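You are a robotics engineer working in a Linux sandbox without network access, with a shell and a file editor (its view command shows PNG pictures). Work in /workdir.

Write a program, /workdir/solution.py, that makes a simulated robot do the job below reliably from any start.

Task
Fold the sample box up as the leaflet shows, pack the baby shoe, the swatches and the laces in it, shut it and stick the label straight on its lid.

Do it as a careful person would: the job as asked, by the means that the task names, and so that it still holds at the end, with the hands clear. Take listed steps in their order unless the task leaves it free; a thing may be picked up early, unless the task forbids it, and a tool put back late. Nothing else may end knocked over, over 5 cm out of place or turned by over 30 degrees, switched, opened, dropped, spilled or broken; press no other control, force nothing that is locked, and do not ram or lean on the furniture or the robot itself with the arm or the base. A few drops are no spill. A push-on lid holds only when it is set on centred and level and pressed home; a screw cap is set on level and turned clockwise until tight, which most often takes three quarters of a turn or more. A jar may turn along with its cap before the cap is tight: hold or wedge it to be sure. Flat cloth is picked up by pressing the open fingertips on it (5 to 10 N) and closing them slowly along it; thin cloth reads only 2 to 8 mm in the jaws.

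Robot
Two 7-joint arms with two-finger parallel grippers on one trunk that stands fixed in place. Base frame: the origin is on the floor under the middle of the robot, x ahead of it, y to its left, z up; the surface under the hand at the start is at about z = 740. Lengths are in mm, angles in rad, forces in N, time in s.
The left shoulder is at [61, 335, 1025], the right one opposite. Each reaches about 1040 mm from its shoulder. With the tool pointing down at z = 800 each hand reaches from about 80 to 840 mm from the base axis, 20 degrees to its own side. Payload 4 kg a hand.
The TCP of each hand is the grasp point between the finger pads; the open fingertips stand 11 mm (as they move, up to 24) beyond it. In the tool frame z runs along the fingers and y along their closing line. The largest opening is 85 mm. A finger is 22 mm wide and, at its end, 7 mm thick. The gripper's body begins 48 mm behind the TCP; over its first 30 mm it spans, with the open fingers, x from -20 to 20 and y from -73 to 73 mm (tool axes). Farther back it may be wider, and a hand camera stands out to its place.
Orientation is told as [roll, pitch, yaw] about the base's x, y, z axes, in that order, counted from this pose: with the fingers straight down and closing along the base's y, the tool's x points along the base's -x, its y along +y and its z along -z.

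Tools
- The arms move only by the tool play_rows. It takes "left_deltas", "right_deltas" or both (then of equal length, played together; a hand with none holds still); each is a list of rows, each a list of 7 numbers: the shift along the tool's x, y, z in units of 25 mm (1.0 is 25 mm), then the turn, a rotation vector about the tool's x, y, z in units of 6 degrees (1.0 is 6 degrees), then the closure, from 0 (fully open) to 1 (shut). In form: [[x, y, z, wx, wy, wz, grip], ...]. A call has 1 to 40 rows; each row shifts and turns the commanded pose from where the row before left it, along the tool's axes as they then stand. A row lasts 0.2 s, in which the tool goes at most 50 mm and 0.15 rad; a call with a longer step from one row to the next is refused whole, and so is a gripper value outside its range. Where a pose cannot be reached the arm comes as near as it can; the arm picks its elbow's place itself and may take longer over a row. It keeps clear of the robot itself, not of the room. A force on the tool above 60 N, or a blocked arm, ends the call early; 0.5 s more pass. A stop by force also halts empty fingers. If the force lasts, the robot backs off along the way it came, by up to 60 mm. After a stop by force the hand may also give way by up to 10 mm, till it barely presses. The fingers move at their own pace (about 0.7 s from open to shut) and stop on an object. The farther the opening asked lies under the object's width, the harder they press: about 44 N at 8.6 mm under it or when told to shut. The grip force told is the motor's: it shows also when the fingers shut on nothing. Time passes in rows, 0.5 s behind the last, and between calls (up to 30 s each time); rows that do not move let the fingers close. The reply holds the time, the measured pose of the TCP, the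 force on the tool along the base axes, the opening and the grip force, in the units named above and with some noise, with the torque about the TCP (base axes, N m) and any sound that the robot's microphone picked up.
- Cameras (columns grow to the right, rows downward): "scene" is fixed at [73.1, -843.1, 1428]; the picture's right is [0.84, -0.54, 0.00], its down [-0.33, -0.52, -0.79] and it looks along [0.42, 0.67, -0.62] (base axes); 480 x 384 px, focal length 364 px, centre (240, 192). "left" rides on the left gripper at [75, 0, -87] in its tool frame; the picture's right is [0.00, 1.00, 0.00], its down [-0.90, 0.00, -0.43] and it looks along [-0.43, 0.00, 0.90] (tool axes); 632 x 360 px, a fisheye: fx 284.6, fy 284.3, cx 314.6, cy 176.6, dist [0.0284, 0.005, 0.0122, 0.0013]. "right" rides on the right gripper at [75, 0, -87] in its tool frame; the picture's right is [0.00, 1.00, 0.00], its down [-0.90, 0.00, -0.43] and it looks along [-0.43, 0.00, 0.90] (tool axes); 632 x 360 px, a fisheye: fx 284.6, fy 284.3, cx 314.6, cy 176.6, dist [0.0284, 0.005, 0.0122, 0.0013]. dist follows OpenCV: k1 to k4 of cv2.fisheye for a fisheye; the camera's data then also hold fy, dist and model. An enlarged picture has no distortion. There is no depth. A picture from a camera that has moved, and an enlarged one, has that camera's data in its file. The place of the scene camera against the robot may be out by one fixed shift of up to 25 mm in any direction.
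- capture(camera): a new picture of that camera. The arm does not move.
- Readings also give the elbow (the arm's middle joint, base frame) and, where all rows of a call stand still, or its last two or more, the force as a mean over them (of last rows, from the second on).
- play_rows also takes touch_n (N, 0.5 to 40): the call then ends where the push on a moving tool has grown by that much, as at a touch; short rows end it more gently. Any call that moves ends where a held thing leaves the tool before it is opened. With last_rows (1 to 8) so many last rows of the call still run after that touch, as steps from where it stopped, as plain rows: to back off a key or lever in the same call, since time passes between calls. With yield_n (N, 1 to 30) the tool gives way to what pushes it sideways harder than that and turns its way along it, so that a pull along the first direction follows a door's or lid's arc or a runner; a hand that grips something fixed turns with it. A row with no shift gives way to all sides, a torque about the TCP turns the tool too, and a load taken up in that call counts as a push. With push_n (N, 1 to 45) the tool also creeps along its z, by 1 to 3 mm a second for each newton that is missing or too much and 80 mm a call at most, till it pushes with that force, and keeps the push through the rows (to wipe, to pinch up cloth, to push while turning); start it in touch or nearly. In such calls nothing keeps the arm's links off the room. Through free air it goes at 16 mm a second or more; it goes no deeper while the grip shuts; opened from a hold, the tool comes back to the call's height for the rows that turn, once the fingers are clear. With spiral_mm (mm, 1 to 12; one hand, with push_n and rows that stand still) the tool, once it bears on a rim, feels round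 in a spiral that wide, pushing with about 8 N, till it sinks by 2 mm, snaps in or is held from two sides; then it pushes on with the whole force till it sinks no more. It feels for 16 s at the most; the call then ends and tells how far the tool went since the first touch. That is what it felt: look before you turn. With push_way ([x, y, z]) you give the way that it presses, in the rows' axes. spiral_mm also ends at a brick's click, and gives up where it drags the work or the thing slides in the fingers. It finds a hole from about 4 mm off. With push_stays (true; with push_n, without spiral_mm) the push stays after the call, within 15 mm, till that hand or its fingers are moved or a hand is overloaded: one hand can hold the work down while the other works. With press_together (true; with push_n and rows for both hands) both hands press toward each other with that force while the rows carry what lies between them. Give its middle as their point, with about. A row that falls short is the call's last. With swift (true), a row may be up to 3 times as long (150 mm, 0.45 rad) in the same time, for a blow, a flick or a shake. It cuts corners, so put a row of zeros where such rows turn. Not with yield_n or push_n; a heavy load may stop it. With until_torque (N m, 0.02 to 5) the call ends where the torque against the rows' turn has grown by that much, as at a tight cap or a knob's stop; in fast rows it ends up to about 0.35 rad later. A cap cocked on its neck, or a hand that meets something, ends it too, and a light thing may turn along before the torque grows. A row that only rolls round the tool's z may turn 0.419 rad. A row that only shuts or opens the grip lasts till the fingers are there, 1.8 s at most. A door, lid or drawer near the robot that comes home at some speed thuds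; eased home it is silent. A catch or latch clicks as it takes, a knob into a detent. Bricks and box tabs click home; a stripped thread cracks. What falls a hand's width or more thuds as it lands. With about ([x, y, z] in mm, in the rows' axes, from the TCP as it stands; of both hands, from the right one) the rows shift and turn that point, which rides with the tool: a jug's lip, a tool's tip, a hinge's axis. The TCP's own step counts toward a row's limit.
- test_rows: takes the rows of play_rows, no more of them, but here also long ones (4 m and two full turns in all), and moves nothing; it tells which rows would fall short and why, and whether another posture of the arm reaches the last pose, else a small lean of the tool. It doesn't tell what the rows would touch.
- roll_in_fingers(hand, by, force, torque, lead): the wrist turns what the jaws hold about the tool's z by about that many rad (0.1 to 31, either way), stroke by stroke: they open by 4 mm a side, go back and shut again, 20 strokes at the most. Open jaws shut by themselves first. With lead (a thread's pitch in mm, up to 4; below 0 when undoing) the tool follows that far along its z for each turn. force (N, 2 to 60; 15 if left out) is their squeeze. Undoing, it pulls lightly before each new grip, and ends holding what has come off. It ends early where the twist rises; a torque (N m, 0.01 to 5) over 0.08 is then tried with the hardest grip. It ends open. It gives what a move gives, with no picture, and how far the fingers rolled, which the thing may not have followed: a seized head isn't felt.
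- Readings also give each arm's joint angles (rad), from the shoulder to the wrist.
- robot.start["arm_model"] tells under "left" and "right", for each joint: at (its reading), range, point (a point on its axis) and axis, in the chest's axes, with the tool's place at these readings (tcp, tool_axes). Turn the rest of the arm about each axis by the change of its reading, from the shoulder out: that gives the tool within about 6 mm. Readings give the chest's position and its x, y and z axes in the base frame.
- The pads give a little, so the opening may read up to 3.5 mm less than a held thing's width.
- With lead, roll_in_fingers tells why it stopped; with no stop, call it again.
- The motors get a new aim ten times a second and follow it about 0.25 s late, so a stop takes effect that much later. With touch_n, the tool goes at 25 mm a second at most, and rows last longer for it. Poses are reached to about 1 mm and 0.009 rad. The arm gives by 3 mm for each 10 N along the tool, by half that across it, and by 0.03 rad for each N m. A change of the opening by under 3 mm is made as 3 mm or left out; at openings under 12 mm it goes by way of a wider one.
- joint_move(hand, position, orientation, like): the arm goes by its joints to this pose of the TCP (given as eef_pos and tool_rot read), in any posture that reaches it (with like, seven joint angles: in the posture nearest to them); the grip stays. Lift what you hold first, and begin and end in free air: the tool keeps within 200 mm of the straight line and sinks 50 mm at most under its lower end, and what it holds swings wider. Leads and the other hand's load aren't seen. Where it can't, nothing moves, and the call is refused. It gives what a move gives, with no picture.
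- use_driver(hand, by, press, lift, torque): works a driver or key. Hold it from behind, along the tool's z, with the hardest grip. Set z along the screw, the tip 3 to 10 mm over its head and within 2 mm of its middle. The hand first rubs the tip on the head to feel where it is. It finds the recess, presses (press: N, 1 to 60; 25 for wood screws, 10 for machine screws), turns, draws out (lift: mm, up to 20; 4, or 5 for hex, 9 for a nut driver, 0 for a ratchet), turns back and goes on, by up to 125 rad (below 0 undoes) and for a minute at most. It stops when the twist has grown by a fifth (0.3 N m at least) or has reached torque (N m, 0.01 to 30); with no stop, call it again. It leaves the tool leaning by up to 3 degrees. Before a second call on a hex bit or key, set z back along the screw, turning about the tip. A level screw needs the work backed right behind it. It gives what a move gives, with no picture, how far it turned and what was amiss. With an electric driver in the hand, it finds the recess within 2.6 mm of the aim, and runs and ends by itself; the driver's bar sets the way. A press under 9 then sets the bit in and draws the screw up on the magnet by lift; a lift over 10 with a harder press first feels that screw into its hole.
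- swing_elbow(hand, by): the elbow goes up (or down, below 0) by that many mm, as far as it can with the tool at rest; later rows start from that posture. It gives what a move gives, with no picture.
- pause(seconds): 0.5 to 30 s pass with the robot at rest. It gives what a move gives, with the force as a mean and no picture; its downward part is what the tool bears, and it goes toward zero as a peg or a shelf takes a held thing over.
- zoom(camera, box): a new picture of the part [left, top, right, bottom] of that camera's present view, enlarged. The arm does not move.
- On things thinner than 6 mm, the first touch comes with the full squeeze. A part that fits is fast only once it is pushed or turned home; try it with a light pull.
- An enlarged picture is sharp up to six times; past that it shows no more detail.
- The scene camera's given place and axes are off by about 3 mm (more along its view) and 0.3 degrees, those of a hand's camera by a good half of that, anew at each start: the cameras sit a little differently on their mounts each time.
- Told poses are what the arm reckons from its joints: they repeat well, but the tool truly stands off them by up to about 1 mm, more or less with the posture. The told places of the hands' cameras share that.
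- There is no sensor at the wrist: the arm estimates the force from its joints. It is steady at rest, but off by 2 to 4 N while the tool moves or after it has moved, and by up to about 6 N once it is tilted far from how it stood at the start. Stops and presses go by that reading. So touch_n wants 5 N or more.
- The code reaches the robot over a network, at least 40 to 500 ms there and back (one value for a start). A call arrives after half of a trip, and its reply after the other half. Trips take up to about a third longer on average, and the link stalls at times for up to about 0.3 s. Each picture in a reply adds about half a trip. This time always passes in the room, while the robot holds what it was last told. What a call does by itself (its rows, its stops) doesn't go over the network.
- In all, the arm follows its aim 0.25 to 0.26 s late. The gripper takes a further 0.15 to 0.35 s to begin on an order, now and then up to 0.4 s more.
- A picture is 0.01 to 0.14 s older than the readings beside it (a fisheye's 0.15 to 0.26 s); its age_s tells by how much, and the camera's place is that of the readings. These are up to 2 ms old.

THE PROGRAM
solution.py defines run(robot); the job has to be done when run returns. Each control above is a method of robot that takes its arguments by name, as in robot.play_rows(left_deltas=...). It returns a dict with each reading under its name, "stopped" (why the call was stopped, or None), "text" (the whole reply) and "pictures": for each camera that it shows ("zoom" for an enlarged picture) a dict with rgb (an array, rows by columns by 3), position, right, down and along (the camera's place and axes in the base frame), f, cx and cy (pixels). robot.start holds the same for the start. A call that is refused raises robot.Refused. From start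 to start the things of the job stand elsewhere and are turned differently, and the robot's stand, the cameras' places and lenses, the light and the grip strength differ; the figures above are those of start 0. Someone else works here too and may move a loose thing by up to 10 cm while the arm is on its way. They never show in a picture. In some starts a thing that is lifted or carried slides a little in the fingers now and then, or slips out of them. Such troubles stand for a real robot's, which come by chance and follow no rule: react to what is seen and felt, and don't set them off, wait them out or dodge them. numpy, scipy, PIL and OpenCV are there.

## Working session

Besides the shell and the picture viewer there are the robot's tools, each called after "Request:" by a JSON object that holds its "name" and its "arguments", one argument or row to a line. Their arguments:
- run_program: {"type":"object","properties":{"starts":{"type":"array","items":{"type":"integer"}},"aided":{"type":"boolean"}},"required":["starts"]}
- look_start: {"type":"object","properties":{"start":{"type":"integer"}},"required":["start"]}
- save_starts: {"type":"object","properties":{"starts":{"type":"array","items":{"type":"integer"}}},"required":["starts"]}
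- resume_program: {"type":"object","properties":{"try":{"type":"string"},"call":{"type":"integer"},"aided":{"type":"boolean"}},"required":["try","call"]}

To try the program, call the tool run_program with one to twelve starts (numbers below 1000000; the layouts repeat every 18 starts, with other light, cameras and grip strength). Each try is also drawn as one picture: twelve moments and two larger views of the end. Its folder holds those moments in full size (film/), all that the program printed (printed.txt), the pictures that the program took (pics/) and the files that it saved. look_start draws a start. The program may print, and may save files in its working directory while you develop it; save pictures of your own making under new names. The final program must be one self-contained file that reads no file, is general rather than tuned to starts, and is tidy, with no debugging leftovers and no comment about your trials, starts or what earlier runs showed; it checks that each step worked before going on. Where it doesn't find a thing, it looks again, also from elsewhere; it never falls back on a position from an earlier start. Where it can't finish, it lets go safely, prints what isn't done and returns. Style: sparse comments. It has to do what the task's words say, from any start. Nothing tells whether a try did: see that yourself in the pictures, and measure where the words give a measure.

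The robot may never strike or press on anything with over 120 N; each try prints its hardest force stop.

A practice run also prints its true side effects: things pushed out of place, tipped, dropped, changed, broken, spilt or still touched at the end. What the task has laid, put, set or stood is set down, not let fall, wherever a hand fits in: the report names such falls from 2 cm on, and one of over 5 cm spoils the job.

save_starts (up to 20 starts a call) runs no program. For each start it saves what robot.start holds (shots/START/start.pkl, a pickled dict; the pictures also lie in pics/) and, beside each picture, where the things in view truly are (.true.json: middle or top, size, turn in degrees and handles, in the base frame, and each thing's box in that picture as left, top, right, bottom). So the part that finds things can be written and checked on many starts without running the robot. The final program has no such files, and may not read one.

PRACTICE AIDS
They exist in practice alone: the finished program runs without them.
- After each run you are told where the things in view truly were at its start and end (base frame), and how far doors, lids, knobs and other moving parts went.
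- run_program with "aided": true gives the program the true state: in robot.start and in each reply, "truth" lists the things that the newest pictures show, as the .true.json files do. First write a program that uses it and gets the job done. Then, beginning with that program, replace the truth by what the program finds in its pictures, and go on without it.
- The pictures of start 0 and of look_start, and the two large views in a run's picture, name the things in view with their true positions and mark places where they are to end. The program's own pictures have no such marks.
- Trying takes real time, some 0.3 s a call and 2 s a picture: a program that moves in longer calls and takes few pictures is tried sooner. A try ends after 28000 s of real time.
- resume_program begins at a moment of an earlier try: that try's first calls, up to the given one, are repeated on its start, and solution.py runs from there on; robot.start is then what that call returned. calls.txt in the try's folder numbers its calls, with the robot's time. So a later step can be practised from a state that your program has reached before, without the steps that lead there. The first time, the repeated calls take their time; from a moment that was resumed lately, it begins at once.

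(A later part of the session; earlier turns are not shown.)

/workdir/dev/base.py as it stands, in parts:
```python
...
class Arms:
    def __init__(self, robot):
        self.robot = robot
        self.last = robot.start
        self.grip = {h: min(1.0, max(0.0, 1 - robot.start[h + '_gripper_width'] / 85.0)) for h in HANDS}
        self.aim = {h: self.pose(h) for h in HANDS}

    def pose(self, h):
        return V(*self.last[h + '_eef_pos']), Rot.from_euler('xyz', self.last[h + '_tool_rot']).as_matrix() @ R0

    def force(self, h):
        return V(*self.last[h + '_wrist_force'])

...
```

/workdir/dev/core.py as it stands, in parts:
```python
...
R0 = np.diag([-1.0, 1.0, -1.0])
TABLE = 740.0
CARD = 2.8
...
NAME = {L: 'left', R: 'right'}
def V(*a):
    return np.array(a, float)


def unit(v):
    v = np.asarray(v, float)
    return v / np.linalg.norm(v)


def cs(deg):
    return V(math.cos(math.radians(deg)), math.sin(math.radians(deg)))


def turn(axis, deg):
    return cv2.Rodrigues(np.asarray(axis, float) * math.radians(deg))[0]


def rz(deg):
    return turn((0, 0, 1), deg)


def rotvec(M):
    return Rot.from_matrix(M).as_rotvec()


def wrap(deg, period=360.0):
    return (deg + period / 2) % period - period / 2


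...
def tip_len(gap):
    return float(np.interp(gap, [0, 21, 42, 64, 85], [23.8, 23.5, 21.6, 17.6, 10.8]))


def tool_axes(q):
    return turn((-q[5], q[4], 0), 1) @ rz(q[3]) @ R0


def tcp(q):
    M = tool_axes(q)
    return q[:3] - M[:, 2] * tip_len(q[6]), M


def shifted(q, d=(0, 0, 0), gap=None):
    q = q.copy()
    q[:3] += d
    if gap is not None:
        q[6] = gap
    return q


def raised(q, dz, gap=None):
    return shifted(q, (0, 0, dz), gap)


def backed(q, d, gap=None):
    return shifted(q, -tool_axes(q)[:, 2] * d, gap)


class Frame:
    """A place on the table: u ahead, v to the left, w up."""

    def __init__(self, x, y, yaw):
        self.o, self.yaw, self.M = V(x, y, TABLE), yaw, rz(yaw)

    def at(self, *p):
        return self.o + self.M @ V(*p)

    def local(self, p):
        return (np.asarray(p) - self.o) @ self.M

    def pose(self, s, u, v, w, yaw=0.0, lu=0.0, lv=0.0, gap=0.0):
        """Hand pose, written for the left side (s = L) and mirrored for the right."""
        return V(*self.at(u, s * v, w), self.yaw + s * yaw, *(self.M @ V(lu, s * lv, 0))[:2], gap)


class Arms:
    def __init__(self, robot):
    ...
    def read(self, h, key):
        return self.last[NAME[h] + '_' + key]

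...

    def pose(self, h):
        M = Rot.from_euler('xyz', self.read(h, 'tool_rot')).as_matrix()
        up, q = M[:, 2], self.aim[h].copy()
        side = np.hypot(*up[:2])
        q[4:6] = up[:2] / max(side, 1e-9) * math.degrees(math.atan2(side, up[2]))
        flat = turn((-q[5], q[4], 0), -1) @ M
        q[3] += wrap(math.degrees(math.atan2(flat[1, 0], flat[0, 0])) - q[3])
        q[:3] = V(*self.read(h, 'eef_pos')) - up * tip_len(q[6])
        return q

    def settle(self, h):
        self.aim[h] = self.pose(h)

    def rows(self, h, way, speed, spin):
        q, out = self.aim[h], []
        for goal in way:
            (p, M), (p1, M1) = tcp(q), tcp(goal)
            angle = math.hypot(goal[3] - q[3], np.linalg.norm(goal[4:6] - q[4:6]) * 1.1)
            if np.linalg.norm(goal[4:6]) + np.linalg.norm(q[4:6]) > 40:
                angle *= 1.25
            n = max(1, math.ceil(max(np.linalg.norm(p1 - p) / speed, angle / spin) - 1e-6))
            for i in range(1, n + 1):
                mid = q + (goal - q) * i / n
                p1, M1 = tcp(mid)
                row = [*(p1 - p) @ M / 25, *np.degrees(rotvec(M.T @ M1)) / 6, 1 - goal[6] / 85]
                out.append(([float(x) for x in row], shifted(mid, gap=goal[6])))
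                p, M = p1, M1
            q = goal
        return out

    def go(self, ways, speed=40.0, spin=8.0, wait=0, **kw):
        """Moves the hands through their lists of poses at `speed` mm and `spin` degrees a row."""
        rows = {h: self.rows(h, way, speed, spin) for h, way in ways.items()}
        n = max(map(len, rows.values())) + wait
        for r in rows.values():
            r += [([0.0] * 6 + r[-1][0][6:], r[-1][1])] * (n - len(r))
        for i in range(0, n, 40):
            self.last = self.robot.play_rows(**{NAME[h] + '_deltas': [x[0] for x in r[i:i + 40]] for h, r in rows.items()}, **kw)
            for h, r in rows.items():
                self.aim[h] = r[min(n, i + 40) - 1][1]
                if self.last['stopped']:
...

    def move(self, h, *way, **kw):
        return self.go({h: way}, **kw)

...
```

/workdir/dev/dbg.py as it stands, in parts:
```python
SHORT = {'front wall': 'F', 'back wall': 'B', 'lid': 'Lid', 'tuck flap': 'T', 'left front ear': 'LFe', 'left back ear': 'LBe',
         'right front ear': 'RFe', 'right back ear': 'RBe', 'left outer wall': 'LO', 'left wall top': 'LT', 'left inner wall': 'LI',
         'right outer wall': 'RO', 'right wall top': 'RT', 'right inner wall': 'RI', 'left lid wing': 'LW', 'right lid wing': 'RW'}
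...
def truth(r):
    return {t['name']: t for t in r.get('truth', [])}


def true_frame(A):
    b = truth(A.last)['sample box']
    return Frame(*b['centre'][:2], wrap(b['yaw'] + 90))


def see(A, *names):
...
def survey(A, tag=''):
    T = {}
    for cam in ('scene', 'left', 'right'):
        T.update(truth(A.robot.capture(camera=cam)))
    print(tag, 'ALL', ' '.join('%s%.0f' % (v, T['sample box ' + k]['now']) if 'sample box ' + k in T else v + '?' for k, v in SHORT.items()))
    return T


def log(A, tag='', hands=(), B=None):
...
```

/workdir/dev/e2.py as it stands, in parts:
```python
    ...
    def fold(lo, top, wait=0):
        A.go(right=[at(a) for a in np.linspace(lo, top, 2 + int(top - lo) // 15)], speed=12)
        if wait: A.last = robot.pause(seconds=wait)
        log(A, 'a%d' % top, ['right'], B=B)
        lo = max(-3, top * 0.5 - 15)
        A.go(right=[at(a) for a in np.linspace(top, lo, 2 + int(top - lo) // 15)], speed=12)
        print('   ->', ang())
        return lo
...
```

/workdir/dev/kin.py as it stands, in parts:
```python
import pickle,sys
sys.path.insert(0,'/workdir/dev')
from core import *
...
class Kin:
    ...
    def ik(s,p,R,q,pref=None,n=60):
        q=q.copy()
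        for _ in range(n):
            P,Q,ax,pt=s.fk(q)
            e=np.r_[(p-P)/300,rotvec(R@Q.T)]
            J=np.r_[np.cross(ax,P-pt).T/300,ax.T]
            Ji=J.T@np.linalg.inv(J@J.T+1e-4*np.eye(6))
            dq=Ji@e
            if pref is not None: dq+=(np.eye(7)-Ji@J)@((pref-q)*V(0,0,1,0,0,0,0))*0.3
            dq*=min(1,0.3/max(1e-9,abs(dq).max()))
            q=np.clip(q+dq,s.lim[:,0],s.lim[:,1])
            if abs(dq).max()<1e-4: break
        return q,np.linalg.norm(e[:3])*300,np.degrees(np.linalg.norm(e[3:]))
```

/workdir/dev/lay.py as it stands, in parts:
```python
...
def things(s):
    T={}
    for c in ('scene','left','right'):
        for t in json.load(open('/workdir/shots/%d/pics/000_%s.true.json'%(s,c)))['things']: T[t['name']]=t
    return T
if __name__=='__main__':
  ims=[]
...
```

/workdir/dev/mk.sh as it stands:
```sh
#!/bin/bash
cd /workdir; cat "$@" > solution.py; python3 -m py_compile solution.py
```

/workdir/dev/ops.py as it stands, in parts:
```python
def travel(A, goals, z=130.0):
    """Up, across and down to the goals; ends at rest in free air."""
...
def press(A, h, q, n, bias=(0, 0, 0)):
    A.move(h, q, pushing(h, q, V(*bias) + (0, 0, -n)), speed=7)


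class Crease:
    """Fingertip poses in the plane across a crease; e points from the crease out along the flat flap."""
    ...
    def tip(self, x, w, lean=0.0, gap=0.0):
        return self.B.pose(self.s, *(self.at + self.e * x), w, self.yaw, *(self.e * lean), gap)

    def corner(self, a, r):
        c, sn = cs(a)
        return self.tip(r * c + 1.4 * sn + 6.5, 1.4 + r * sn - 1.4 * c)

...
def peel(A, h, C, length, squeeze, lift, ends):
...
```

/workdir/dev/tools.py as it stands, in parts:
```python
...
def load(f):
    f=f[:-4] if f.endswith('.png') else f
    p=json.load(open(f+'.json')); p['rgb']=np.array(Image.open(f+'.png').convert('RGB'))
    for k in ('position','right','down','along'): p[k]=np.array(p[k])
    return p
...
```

```bash
cd /workdir/dev; python3 - <<'EOF'
s=open('core.py').read()
s=s.replace('''def shifted(q,''','''def posed(tip, M, gap, near):
    """The hand pose with the tool axes M, its yaw counted nearest to `near`."""
    up = -M[:, 2]
    side = np.hypot(*up[:2])
    lean = up[:2] / max(side, 1e-9) * math.degrees(math.atan2(side, up[2]))
    flat = turn((-lean[1], lean[0], 0), -1) @ M @ R0
    return V(*tip, near + wrap(math.degrees(math.atan2(flat[1, 0], flat[0, 0])) - near), *lean, gap)


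def shifted(q,''',1)
s=s.replace('''    def __init__(self, x, y, yaw):
        self.o, self.yaw, self.M = V(x, y, TABLE), yaw, rz(yaw)
''','''    def __init__(self, x, y, yaw):
        self.o, self.yaw, self.M = V(x, y, TABLE), yaw, rz(yaw)

    def tilted(self, lift, pitch):
        """The same frame lifted, with its far end raised about the front crease."""
        F = Frame(*self.o[:2], self.yaw)
        F.M = self.M @ turn((0, -1, 0), pitch)
        F.o = self.at(-64, 0, lift) + F.M @ V(64, 0, 0)
        return F

    def grip(self, s, tip, up, camera, gap, yaw):
        m = V(1, s, 1)
        z, x = -self.M @ (unit(up) * m), self.M @ (unit(camera) * m)
        return posed(self.at(*(tip * m)), np.column_stack([x, np.cross(z, x), z]), gap, self.yaw + s * yaw)
''',1)
a=s.index('    def pose(self, h):'); b=s.index('    def move(self, h')
s=s[:a]+'''    def pose(self, h):
        M = Rot.from_euler('xyz', self.read(h, 'tool_rot')).as_matrix() @ R0
        gap = self.aim[h][6]
        return posed(V(*self.read(h, 'eef_pos')) + M[:, 2] * tip_len(gap), M, gap, self.aim[h][3])

    def settle(self, h):
        self.aim[h] = self.pose(h)

    @staticmethod
    def steps(a, b, speed, spin):
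        n = 1
        while True:
            ends = [tcp(a + (b - a) * i / n) for i in range(n + 1)]
            need = max(max(np.linalg.norm(q - p) / speed, math.degrees(np.linalg.norm(rotvec(M.T @ N))) / spin)
                       for (p, M), (q, N) in zip(ends, ends[1:]))
            if need <= 1.001:
                return n
            n = max(n + 1, math.ceil(n * need - 0.01))

    def rows(self, h, way, counts):
        q, out = self.aim[h], []
        p, M = tcp(q)
        for goal, n in zip(way, counts):
            for i in range(1, n + 1):
                mid = q + (goal - q) * i / n
                p1, M1 = tcp(mid)
                row = [*(p1 - p) @ M / 25, *np.degrees(rotvec(M.T @ M1)) / 6, 1 - goal[6] / 85]
                out.append(([float(x) for x in row], mid))
                p, M = p1, M1
            q = goal
        return out

    def go(self, ways, speed=40.0, spin=8.0, wait=0, abreast=False, **kw):
        """Moves the hands through their lists of poses at `speed` mm and `spin` degrees a row."""
        counts = {h: [self.steps(a, b, speed, spin) for a, b in zip([self.aim[h], *way], way)] for h, way in ways.items()}
        if abreast:
            counts = dict.fromkeys(ways, np.max(list(counts.values()), 0))
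        rows = {h: self.rows(h, way, counts[h]) for h, way in ways.items()}
        n = max(map(len, rows.values())) + wait
        for r in rows.values():
            r += [([0.0] * 6 + r[-1][0][6:], r[-1][1])] * (n - len(r))
        for i in range(0, n, 40):
            self.last = self.robot.play_rows(**{NAME[h] + '_deltas': [x[0] for x in r[i:i + 40]] for h, r in rows.items()}, **kw)
            for h, r in rows.items():
                self.aim[h] = r[min(n, i + 40) - 1][1]
                if self.last['stopped']:
                    self.settle(h)
            if self.last['stopped']:
                break
        return self.last['stopped']

'''+s[b:]
open('core.py','w').write(s)
EOF
cat > fold.py <<'EOF'


# ---------------------------------------------------------------- folding
def span(a, b, step):
    return np.linspace(a, b, int(abs(b - a) / step) + 2)[1:]


def front_grip(B, h, a, gap=0.0):
    e = V(-cs(a)[0], 0, cs(a)[1])
    return B.grip(h, V(-64, 42, 1.4) + 43 * e, e, (0, 1, 0), gap, 270)


def lid_grip(B, h, a, gap=0.0, bend=0.0):
    wall, e, v = V(cs(a)[0], 0, cs(a)[1]), V(cs(a + bend)[0], 0, cs(a + bend)[1]), V(0, 1, 0)
    c, s = cs(78)
    return B.grip(h, V(64, 62, 1.4) + 68.3 * wall + 110 * e, c * e + s * v, s * e - c * v, gap, 90)


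def raise_front(A, B, h):
    hold = B.pose(-h, 12, -30, CARD + 2.8, 180, lu=15)
    C = Crease(B, h, (-64, 30), (-1, 0), 270)
    travel(A, {-h: raised(hold, 6), h: raised(C.corner(0, 74.5), 6)}, 80)
    see(A, 'front wall')
    press(A, -h, hold, 30, 7 * C.out)
    peel(A, h, C, 67.5, lambda a: 15 - a / 12, 3.5, (20, 82))
    A.pause(2)
    A.move(h, C.tip(45, 80), backed(front_grip(B, h, 62, 64), 45), front_grip(B, h, 62, 64), speed=25)
    log(A, 'at wall', [h], B)
    A.move(h, front_grip(B, h, 62), wait=3)
    A.move(-h, backed(hold, 60), B.pose(-h, 60, 220, 190, 150))
    log(A, 'pinched', [h], B)
    A.move(h, *(front_grip(B, h, a) for a in span(62, 142, 8)))
    log(A, 'over', [h], B)
    A.pause(4.5)
    A.move(h, *(front_grip(B, h, a) for a in span(142, 82, 8)))
    log(A, 'back', [h], B)


def raise_back(A, B, D, h):
    air = D.tilted(60, 28)
    A.go({h: [front_grip(B.tilted(20, 10), h, 82), front_grip(B.tilted(60, 28), h, 82), front_grip(air, h, 82)],
          -h: [backed(lid_grip(air.tilted(0, 0), -h, 0, 85), 0) * 0 + raised(backed(lid_grip(air, -h, 0, 85), 90), 20)]}, speed=30)
    see(A, 'back wall', 'lid')
    log(A, 'air', [h, -h], D)
    A.move(-h, raised(backed(lid_grip(air, -h, 0, 85), 90), -20), raised(lid_grip(air, -h, 0, 85), -20), speed=30)
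    A.move(-h, lid_grip(air, -h, 0), wait=3, speed=10)
    log(A, 'lid', [h, -h], D)
    path = [(D.tilted(60 * min(1, (115 - a) / 50), 28 * max(0, 1 - a / 60)), a) for a in span(0, 115, 6)]
    A.go({h: [front_grip(F, h, 82) for F, a in path], -h: [lid_grip(F, -h, a) for F, a in path]}, abreast=True, speed=25)
    log(A, 'up', [h, -h], D)
    A.move(h, front_grip(D, h, 82, 30), wait=2)
    A.move(h, backed(front_grip(D, h, 82, 30), 40), D.pose(h, -90, 260, 150, 270, gap=30))
    log(A, 'alone', [-h], D)
    A.move(-h, *(lid_grip(D, -h, a) for a in span(115, 142, 7)), speed=20)
    log(A, 'over', [-h], D)
    A.pause(4.5)
    A.move(-h, *(lid_grip(D, -h, a) for a in span(142, 84, 7)), speed=25)
    log(A, 'back', [-h], D)
    A.move(-h, lid_grip(D, -h, 84, 60), wait=2)
    A.move(-h, backed(lid_grip(D, -h, 84, 60), 110))
    survey(A, 'walls')
    log(A, 'free', [], D)
EOF
cat > aid.py <<'EOF'


EDGE = {514: 283, 467: 275, 400: 245, 384: 215, 404: 215, 510: 380, 490: 370, 369: 220, 387: 243, 373: 210, 495: 365, 408: 250,
        532: 283, 376: 215, 499: 305, 439: 305, 431: 283}


def true_landing(A, B):
    T = {}
    for cam in ('left', 'right', 'scene'):
        T.update(truth(A.robot.capture(camera=cam)))
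    g = np.linspace(-0.5, 0.5, 9)
    P = np.array([Frame(*t['centre'][:2], t['yaw']).at(t['size'][0] * i, t['size'][1] * j, 0)[:2] for n, t in T.items()
                  if 'size' in t and 'centre' in t and not n.startswith('sample') for i in g for j in g])
    edge = EDGE.get(int(B.o[0]), B.o[0] - 150)
    dist = lambda q, c, h: np.linalg.norm(np.maximum(abs(q - c) - h, 0), axis=-1).min()
    best = (-1e9,)
    for yaw in range(-20, 21, 5):
        for x in range(max(int(edge) + 85, 400), 481, 10):
            for y in range(-100, 121, 10):
                F = Frame(x, y, yaw)
                q = (P - F.o[:2]) @ F.M[:2, :2]
                d = min(dist(q, V(0, 0), V(66, 237)), dist(q, V(0, 255), V(30, 20)), dist(q, V(0, -255), V(30, 20)))
                best = max(best, (min(d, 30) - 0.6 * abs(yaw) - abs(y) / 30 - abs(x - 440) / 30, x, y, yaw, d))
    print('landing', best)
    return Frame(*best[1:4])
EOF
cat > e9.py <<'EOF'


def run(robot):
    A = Arms(robot)
    B = true_frame(A)
    D = true_landing(A, B)
    h = R if B.at(-250, 0, 0)[1] > 0 else L
    raise_front(A, B, h)
    raise_back(A, B, D, h)
EOF
python3 - <<'EOF'
s=open('/workdir/dev/fold.py').read()
s=s.replace("backed(lid_grip(air.tilted(0, 0), -h, 0, 85), 0) * 0 + ","")
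open('/workdir/dev/fold.py','w').write(s)
EOF
cat > fake.py <<'EOF'
"""Kinematic stand-in for the robot: follows rows by IK, reports limits. usage: fake.py start..."""
import sys,pickle,json,importlib.util
sys.path.insert(0,'/workdir/dev')
from kin import *
from lay import things
class Fake:
    class Refused(Exception): pass
    def __init__(s,n):
        s.start=pickle.load(open('/workdir/shots/%d/start.pkl'%n,'rb')); s.T=list(things(n).values()); s.start['truth']=s.T
        s.K={h:Kin(h,s.start) for h in ('left','right')}; s.q={h:V(*s.start[h+'_joint angles']) for h in s.K}
        s.P={h:(V(*s.start[h+'_eef_pos']),Rot.from_euler('xyz',s.start[h+'_tool_rot']).as_matrix()@R0) for h in s.K}
        s.g={h:85. for h in s.K}; s.t=0; s.pref={h:q.copy() for h,q in s.q.items()}
    def reply(s,txt=''):
        r={'t':s.t,'stopped':None,'text':txt,'truth':s.T}
        for h in s.K:
            p,M=s.P[h]
            r.update({h+'_eef_pos':p,h+'_tool_rot':Rot.from_matrix(M@R0).as_euler('xyz'),h+'_wrist_force':[0,0,0],h+'_ft_torque':[0,0,0],h+'_gripper_width':s.g[h],h+'_joint angles':s.q[h]})
        return r
    def play_rows(s,**kw):
        txt=[]
        for h in s.K:
            rows=kw.get(h+'_deltas')
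            if not rows: continue
            n=len(rows); p,M=s.P[h]; worst=(0,0); lim=set()
            for r in rows:
                r=V(*r); k=3 if kw.get('swift') else 1
                assert np.linalg.norm(r[:3])<=2.0*k and np.linalg.norm(r[3:6])*math.radians(6)<=0.15*k and 0<=r[6]<=1,r
                p=p+M@r[:3]*25; M=M@turn(r[3:6],6); s.g[h]=85*(1-r[6])
                s.q[h],e,a=s.K[h].ik(p,M,s.q[h],None,15); worst=max(worst,(round(e+a*3),0))
                lim|={i+1 for i in range(7) if min(abs(s.q[h][i]-s.K[h].lim[i]))<0.05}
            s.P[h]=(p,M)
            if worst[0]>2 or lim: txt.append('%s SHORT %d lim%s q%s'%(h,worst[0],sorted(lim),np.degrees(s.q[h]).astype(int)))
        s.t+=n*0.2+0.7
        if txt: print('   !!',*txt)
        return s.reply()
    def pause(s,seconds): s.t+=seconds; return s.reply()
    def capture(s,camera): return {'truth':s.T}
if __name__=='__main__':
    for n in map(int,sys.argv[1:]):
        sp=importlib.util.spec_from_file_location('sol','/workdir/solution.py'); m=importlib.util.module_from_spec(sp); sp.loader.exec_module(m)
        m.log=lambda A,tag='',*a,**k:print(tag,end=';'); m.survey=lambda *a:None; m.see=lambda *a:None
        print('=== start',n); f=Fake(n); m.run(f); print('t',f.t)
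EOF
./mk.sh dev/core.py dev/dbg.py dev/aid.py dev/ops.py dev/fold.py dev/e9.py; python3 -c "
from kin import *
print(np.degrees(Kin('left').lim).round().tolist())"; time python3 fake.py 0 4 7 10 12 14
```

```text
[[-175.0, 175.0], [-126.0, 126.0], [-175.0, 175.0], [2.0, 145.0], [-175.0, 175.0], [-117.0, 117.0], [-175.0, 175.0]]
=== start 0
landing (np.float64(10.975484396699471), 460, -100, 0, np.float64(14.975484396699471))
push L63.5;a20;a82;at wall;pinched;   !! left SHORT 458 lim[4, 6, 7] q[  22  121   13    2  -61  117 -175]
over;   !! left SHORT 177 lim[4, 6] q[  75   49   45   92  -37   48 -113]
back;air;lid;   !! right SHORT 0 lim[7] q[-53  65 -44 115 -47  49 175]
up;alone;   !! right SHORT 0 lim[7] q[-74  94 -60 126  -4  25 175]
over;back;free;t 60.79999999999999
=== start 4
landing (20.0, 430, 20, 15, np.float64(33.53798431910275))
push L63.5;a20;a82;   !! left SHORT 0 lim[7] q[ 107   52   53  109  -19   39 -172]
at wall;   !! left SHORT 0 lim[7] q[ 108   52   54  109  -19   40 -173]
pinched;over;back;   !! left SHORT 0 lim[7] q[ 119   45   64  124  -11   25 -160] right SHORT 298 lim[4, 6] q[ 12 102 -51   2 -39 117  12]
air;   !! right SHORT 289 lim[4, 6] q[  0  92 -53  14 -26 102  40]
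lid;up;alone;over;back;free;t 61.39999999999999
=== start 7
landing (27.0, 480, -50, 0, np.float64(30.453086233943655))
push L63.5;a20;a82;   !! left SHORT 0 lim[7] q[ 111   46   46  116   -8   27 -172]
at wall;   !! left SHORT 0 lim[7] q[ 111   46   47  116   -8   28 -173]
pinched;over;back;   !! left SHORT 0 lim[7] q[ 105   40   53  122    0   12 -155]
air;lid;up;alone;   !! right SHORT 0 lim[7] q[-65  97 -63 126  -6  16 175]
over;back;free;t 60.39999999999999
=== start 10
landing (np.float64(10.85195043901183), 450, 20, -20, np.float64(23.85195043901183))
push L63.5;a20;a82;at wall;pinched;over;back;   !! left SHORT 345 lim[4, 6] q[ 22  93 -88   2   6 117  38] right SHORT 0 lim[7] q[ 111   47   56  111   -3   35 -173]
air;   !! left SHORT 423 lim[4, 6] q[  23   91 -106    2   29  117   53]
   !! left SHORT 530 lim[4, 6] q[  30   77 -124    2   60  117   86]
lid;   !! left SHORT 614 lim[2, 4, 6] q[ -30  125 -138   96   65   86   73]
up;alone;   !! left SHORT 14 lim[2] q[ -56  125 -101  108   52   63  116]
over;back;free;t 61.39999999999999
=== start 12
landing (29.333333333333332, 460, 0, 0, np.float64(31.26933386892597))
push L63.5;a20;a82;at wall;pinched;   !! right SHORT 537 lim[2, 4, 6, 7] q[   4  125   13    2  -69  117 -175]
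over;   !! right SHORT 690 lim[2, 4, 6, 7] q[ 75  52  57  97 -52  52 -80]
back;air;lid;up;alone;over;back;free;t 60.39999999999999
=== start 14
landing (np.float64(17.585923240196216), 480, 30, 15, np.float64(28.919256573529548))
push L63.5;a20;a82;at wall;pinched;   !! right SHORT 113 lim[4, 6] q[  25  101    0    2  -26  117 -128]
over;   !! right SHORT 0 lim[6] q[  53   37   14  104   -7   32 -123]
back;air;lid;   !! left SHORT 0 lim[7] q[-60  98 -78 134 -45 -10 173]
up;alone;   !! left SHORT 0 lim[4, 7] q[-64 113 -62 144   2 -23 175]
over;   !! left SHORT 0 lim[4] q[-51  75 -63 110 -41  26 127]
back;free;t 60.39999999999999
real	0m3.314s
user	0m3.371s
sys	0m0.065s
```

```bash
cd /workdir/dev; python3 - <<'EOF'
s=open('kin.py').read()
s=s.replace("""            if pref is not None: dq+=(np.eye(7)-Ji@J)@((pref-q)*V(0,0,1,0,0,0,0))*0.3
""","""            if pref is not None:
                up=np.r_[np.cross(ax[:3],pt[3]-pt[:3])[:,2]/420,0,0,0,0]
                m=0.35; g=np.maximum(0,s.lim[:,0]+m-q)-np.maximum(0,q-s.lim[:,1]+m)
                dq+=(np.eye(7)-np.linalg.pinv(J,1e-3)@J)@(up*0.02+g*0.2)*(1 if _<n-4 else 0)
""")
open('kin.py','w').write(s)
s=open('fake.py').read()
s=s.replace("s.q[h],None,15)","s.q[h],1,15)")
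open('fake.py','w').write(s)
s=open('fold.py').read()
a=s.index('def front_grip'); 
s=s[:a]+'''def front_grip(B, h, a, gap=0.0, slant=0.0):
    e, v = V(-cs(a)[0], 0, cs(a)[1]), V(0, 1, 0)
    c, s = cs(slant)
    return B.grip(h, V(-64, 55, 1.4) + 43 * e, c * e + s * v, s * e - c * v, gap, 90)


def lid_grip(B, h, a, gap=0.0, bend=0.0):
    wall, e, v = V(cs(a)[0], 0, cs(a)[1]), V(cs(a + bend)[0], 0, cs(a + bend)[1]), V(0, 1, 0)
    c, s = cs(80)
    return B.grip(h, V(64, 62, 1.4) + 68.3 * wall + 110 * e, c * e + s * v, c * v - s * e, gap, 270)


def slack(h, q):
    """How far the wrist stays from the near and far ends of its reach."""
    d = np.linalg.norm(q[:3] - tool_axes(q)[:, 2] * 333 - V(60, h * 332, 1025))
    return min(d - 245, 725 - d)


def raise_front(A, B):
    _, h, slant = max((min(slack(h, front_grip(B, h, a, 0, g)) for a in (64, 140)) - 2 * g, h, g) for h in NAME for g in (0, 6, 12))
    grip = lambda F, a, gap=0.0: front_grip(F, h, a, gap, slant)
    hold = B.pose(-h, 12, -32, CARD + 2.8, 180, lu=15)
    C = Crease(B, h, (-64, 32), (-1, 0), 90)
    travel(A, {-h: raised(hold, 6), h: raised(C.corner(0, 74.5), 6)}, 80)
    see(A, 'front wall')
    press(A, -h, hold, 30, 7 * C.out)
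    peel(A, h, C, 67.5, lambda a: 15 - a / 12, 3.5, (20, 82))
    A.pause(2)
    A.move(h, C.tip(45, 80), backed(grip(B, 64, 64), 45), grip(B, 64, 64), speed=25)
    log(A, 'at wall %d %d' % (h, slant), [h], B)
    A.move(h, grip(B, 64), wait=3)
    A.move(-h, backed(hold, 60), B.pose(-h, 60, 220, 190, 200))
    log(A, 'pinched', [h], B)
    A.move(h, *(grip(B, a) for a in span(64, 140, 8)))
    log(A, 'over', [h], B)
    A.pause(4.5)
    A.move(h, *(grip(B, a) for a in span(140, 80, 8)))
    log(A, 'back', [h], B)
    return h, grip


def between(B, D, t):
    return Frame(*(B.o + (D.o - B.o) * t)[:2], B.yaw + (D.yaw - B.yaw) * t)


def raise_back(A, B, D, h, grip):
    E = Frame(420, -25 * h, 5 * h)
    air = E.tilted(60, 28)
    A.go({h: [grip(B.tilted(20, 10), 80), grip(between(B, E, 0.2).tilted(60, 22), 80), grip(air, 80)],
          -h: [backed(lid_grip(air, -h, 0, 85), 90)]}, speed=30)
    see(A, 'back wall', 'lid')
    log(A, 'air', [h, -h], E)
    A.move(-h, raised(backed(lid_grip(air, -h, 0, 85), 70), -20), raised(lid_grip(air, -h, 0, 85), -20), speed=30)
    A.move(-h, lid_grip(air, -h, 0), wait=3, speed=10)
    log(A, 'lid', [h, -h], E)
    path = [(between(E, D, min(1, a / 70)).tilted(60 * min(1, (115 - a) / 45), 28 * max(0, 1 - a / 70)), a) for a in span(0, 115, 6)]
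    A.go({h: [grip(F, 80) for F, a in path], -h: [lid_grip(F, -h, a) for F, a in path]}, abreast=True, speed=25)
    log(A, 'up', [h, -h], D)
    A.move(h, grip(D, 80, 30), wait=2)
    A.move(h, backed(grip(D, 80, 30), 40), D.pose(h, -50, 260, 150, 90, gap=30))
    log(A, 'alone', [-h], D)
    A.move(-h, *(lid_grip(D, -h, a) for a in span(115, 142, 7)), speed=20)
    log(A, 'over', [-h], D)
    A.pause(4.5)
    A.move(-h, *(lid_grip(D, -h, a) for a in span(142, 84, 7)), speed=25)
    log(A, 'back', [-h], D)
    A.move(-h, lid_grip(D, -h, 84, 60), wait=2)
    A.move(-h, backed(lid_grip(D, -h, 84, 60), 110))
    survey(A, 'walls')
    log(A, 'free', [], D)
'''
open('fold.py','w').write(s)
EOF
cat > e9.py <<'EOF'


def run(robot):
    A = Arms(robot)
    B = true_frame(A)
    D = true_landing(A, B)
    h, grip = raise_front(A, B)
    raise_back(A, B, D, h, grip)
EOF
sed -i "s/print('landing', best)/print('landing', np.round(best).tolist())/" aid.py
./mk.sh dev/core.py dev/dbg.py dev/aid.py dev/ops.py dev/fold.py dev/e9.py;  time python3 fake.py $(seq 0 17) | sed 's/push L63.5;a20;a82;//' | tr '\n' ' ' | sed 's/=== /\n/g'
```

```text
start 0 landing [11.0, 460.0, -100.0, 0.0, 15.0] at wall -1 0;pinched;   !! right SHORT 19 lim[6] q[ 12  82 -17  27   4 117  71] over;back;air;lid;up;alone;over;back;free;t 61.599999999999994 
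start 1 landing [14.0, 470.0, 120.0, 0.0, 19.0] at wall 1 0;pinched;over;back;air;lid;up;alone;over;back;free;t 59.599999999999994 
start 2 landing [22.0, 440.0, 40.0, 10.0, 30.0] at wall 1 0;pinched;over;back;air;lid;up;alone;over;back;free;t 59.4 
start 3 landing [29.0, 400.0, 0.0, 0.0, 30.0] at wall 1 0;pinched;over;back;air;lid;up;alone;over;back;free;t 59.599999999999994 
start 4 landing [20.0, 430.0, 20.0, 15.0, 34.0] at wall 1 0;pinched;over;back;air;lid;up;alone;over;back;free;t 59.4 
start 5 landing [17.0, 465.0, -10.0, -20.0, 30.0] at wall -1 12;pinched;over;back;air;lid;up;alone;over;back;free;t 59.8 
start 6 landing [30.0, 455.0, 0.0, 0.0, 32.0] at wall 1 12;pinched;over;back;air;lid;up;alone;over;back;free;t 59.599999999999994 
start 7 landing [27.0, 480.0, -50.0, 0.0, 30.0] at wall 1 0;pinched;over;back;air;lid;up;alone;over;back;free;t 58.99999999999999 
start 8 landing [19.0, 400.0, 20.0, -5.0, 24.0] at wall -1 0;pinched;over;back;air;lid;up;alone;over;back;free;t 59.599999999999994 
start 9 landing [30.0, 440.0, 0.0, 0.0, 40.0] at wall -1 6;pinched;over;back;air;lid;up;alone;over;back;free;t 59.39999999999999 
start 10 landing [11.0, 450.0, 20.0, -20.0, 24.0] at wall -1 12;pinched;over;back;air;lid;up;alone;over;back;free;t 59.599999999999994 
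start 11 landing [21.0, 480.0, -40.0, -10.0, 33.0] at wall 1 12;pinched;over;back;air;lid;up;alone;over;back;free;t 59.4 
start 12 landing [29.0, 460.0, 0.0, 0.0, 31.0] at wall 1 12;pinched;over;back;air;lid;up;alone;over;back;free;t 59.6 
start 13 landing [23.0, 430.0, -100.0, 5.0, 30.0] at wall 1 0;pinched;over;back;air;lid;up;alone;over;back;free;t 58.79999999999999 
start 14 landing [18.0, 480.0, 30.0, 15.0, 29.0] at wall 1 6;pinched;over;back;air;lid;up;alone;over;back;free;t 59.599999999999994 
start 15 landing [18.0, 400.0, 40.0, 15.0, 32.0] at wall 1 0;pinched;over;back;air;lid;up;alone;over;back;free;t 59.6 
start 16 landing [26.0, 480.0, 70.0, 0.0, 33.0] at wall -1 12;pinched;over;back;air;lid;up;alone;over;back;free;t 59.6 
start 17 landing [30.0, 430.0, 0.0, 0.0, 33.0] at wall -1 0;pinched;over;back;air;lid;up;alone;over;back;free;t 59.4 
real	0m21.494s
user	0m20.736s
sys	0m0.274s
```

```bash
cd /workdir/dev; python3 - <<'EOF'
s=open('fold.py').read()
s=s.replace("725 - d)","705 - d)").replace("- 2 * g, h, g) for h in NAME for g in (0, 6, 12))","- 1.5 * g, h, g) for h in NAME for g in (0, 6, 12, 18))")
a=s.index("    A.move(h, grip(D, 80, 30), wait=2)")
s=s[:a]+'''    over = lambda a: lid_grip(D, -h, a, 0, (115 - a) * 1.6)
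    A.move(-h, *map(over, span(115, 142, 6)), speed=12)
    log(A, 'over', [h, -h], D)
    A.pause(4.5)
    A.move(-h, *(lid_grip(D, -h, a, 0, np.interp(a, (82, 142), (-22, -43))) for a in span(142, 82, 7)), speed=25)
    log(A, 'back', [h, -h], D)
    free = {h: grip(D, 80, 30), -h: lid_grip(D, -h, 82, 50, -22)}
    A.go({k: [q] for k, q in free.items()}, wait=2)
    A.go({k: [backed(q, 50 if k == h else 100)] for k, q in free.items()})
    survey(A, 'walls')
    log(A, 'free', [], D)


def ear_pose(B, s, end, a):
    c, sn = cs(a)
    off = 1.4 + 11 * abs(c) + 6 * max(sn, 0)
    return B.pose(s, end * (68 - 46 * sn + off * c), 90 + 46 * c + off * sn, 26, 0, 0, 30)


def fold_ear(A, B, s, end):
    first = ear_pose(B, s, end, -9)
    A.move(s, backed(first, 70), first, *(ear_pose(B, s, end, a) for a in span(0, 150, 20)), speed=30)
    log(A, 'ear', [s], B)
    A.move(s, backed(A.aim[s], 75))


def hem(a, b, top):
    """Where the inner wall hangs, and its direction, with the outer wall at a and the rolled edge bent by b."""
    return V(93.3, 1.4) + 68 * cs(a) + 6.8 * cs(a + top), cs(a + b), cs(a + b - 90)


def on_inner(B, s, a, b, top, d, lean, gap):
    H, e, n = hem(a, b, top)
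    up, inward = cs(90 - lean), cs(180 - lean)
    clear = 1.4 - min(0, 6.5 * inward @ n, (13 * inward + 6 * up) @ n)
    return B.pose(s, 0, *(H + d * e + clear * n - gap / 2 * inward), 0, 0, lean, gap)


def under_inner(B, s, a, b, lean):
    H, e, n = hem(a, b, 5)
    return B.pose(s, 0, *(H + 66 * e + (11, -17)), 0, 0, lean)


def roll_side(A, B, s):
    hold = B.pose(-s, 0, 30, CARD + 1, 0, lv=8)
    travel(A, {-s: raised(hold, 8), s: backed(ear_pose(B, s, 1, -9), 70)}, 150)
    name = NAME[s]
    see(A, name + ' back ear', name + ' front ear')
    press(A, -s, hold, 22)
    fold_ear(A, B, s, 1)
    fold_ear(A, B, s, -1)
    C = Crease(B, s, (0, 168.1), (0, 1), 0)
    A.move(s, C.tip(80, 90), raised(C.corner(0, 73), 8))
    log(A, 'ears', [s], B)
    see(A, name + ' inner wall', name + ' outer wall', name + ' wall top')
    peel(A, s, C, 66, lambda a: 11 - a / 20, 2.5, (20, 88))
    A.pause(1)
    A.move(s, C.tip(45, 70), C.tip(82, 40, 10), C.tip(76, 30, 10), speed=30)
    log(A, 'hem', [s], B)
    A.move(s, under_inner(B, s, 0, 45, 10), under_inner(B, s, 15, 52, 14), under_inner(B, s, 30, 58, 18),
           on_inner(B, s, 45, 64, 8, 45, 24, 0), speed=20)
    log(A, 'half', [s], B)
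    A.move(s, on_inner(B, s, 55, 70, 9, 44, 28, 25), on_inner(B, s, 65, 76, 10, 42, 28, 50), on_inner(B, s, 75, 82, 11, 41, 28, 70),
           on_inner(B, s, 86, 92, 13, 40, 27, 65), on_inner(B, s, 91, 95, 15, 38, 25, 46), speed=12)
    log(A, 'level', [s], B)
    A.robot.capture(camera='scene')
    A.move(s, on_inner(B, s, 91, 108, 17, 37, 16, 41), on_inner(B, s, 91, 122, 20, 37, 8, 37), on_inner(B, s, 91, 136, 25, 38, 0, 31),
           on_inner(B, s, 91, 150, 30, 39, 0, 25), on_inner(B, s, 91, 162, 35, 40, 0, 18), speed=5, spin=4)
    log(A, 'down', [s], B)
    A.move(s, B.pose(s, 0, 90, 33), wait=3)
    log(A, 'squeezed', [s], B)
    A.move(s, B.pose(s, 0, 90, 33, gap=25), wait=2)
    log(A, 'open', [s], B)
    A.go({s: [B.pose(s, 0, 90, 100, gap=25)], -s: [backed(hold, 100)]})
    log(A, 'free', [], B)
    survey(A, 'side')
'''
open('fold.py','w').write(s)
EOF
cat > e9.py <<'EOF'


def run(robot):
    A = Arms(robot)
    B = true_frame(A)
    D = true_landing(A, B)
    h, grip = raise_front(A, B)
    raise_back(A, B, D, h, grip)
    see(A, 'front wall')
    roll_side(A, true_frame(A), L)
EOF
./mk.sh dev/core.py dev/dbg.py dev/aid.py dev/ops.py dev/fold.py dev/e9.py;  time python3 fake.py 0 1 8 12 | sed 's/push L63.5;a20;a82;//' | tr '\n' ' ' | sed 's/=== /\n/g'
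```

```text
start 0 landing [11.0, 460.0, -100.0, 0.0, 15.0] at wall -1 0;pinched;   !! right SHORT 19 lim[6] q[ 12  82 -17  27   4 117  71] over;back;air;lid;up;over;back;free;ear;ear;ears;push L62.0;a20;a88;hem;half;level;down;squeezed;open;free;t 99.49999999999999 
start 1 landing [14.0, 470.0, 120.0, 0.0, 19.0] at wall 1 0;pinched;over;back;air;lid;up;over;back;free;ear;ear;ears;push L62.0;a20;a88;hem;half;level;down;squeezed;open;free;t 98.99999999999999 
start 8 landing [19.0, 400.0, 20.0, -5.0, 24.0] at wall -1 0;pinched;over;back;air;lid;up;over;back;free;ear;ear;ears;push L62.0;a20;a88;hem;half;level;down;squeezed;open;free;t 97.49999999999999 
start 12 landing [29.0, 460.0, 0.0, 0.0, 31.0] at wall 1 12;pinched;over;back;air;lid;up;over;back;free;ear;ear;ears;push L62.0;a20;a88;hem;half;level;down;squeezed;open;free;t 99.2 
real	0m9.052s
user	0m8.461s
sys	0m0.253s
```

```bash
cd /workdir/dev; sed -i 's/- 1.5 \* g, h, g/- 0.7 * g, h, g/' fold.py; ./mk.sh dev/core.py dev/dbg.py dev/aid.py dev/ops.py dev/fold.py dev/e9.py
```

```text
(no output)
```

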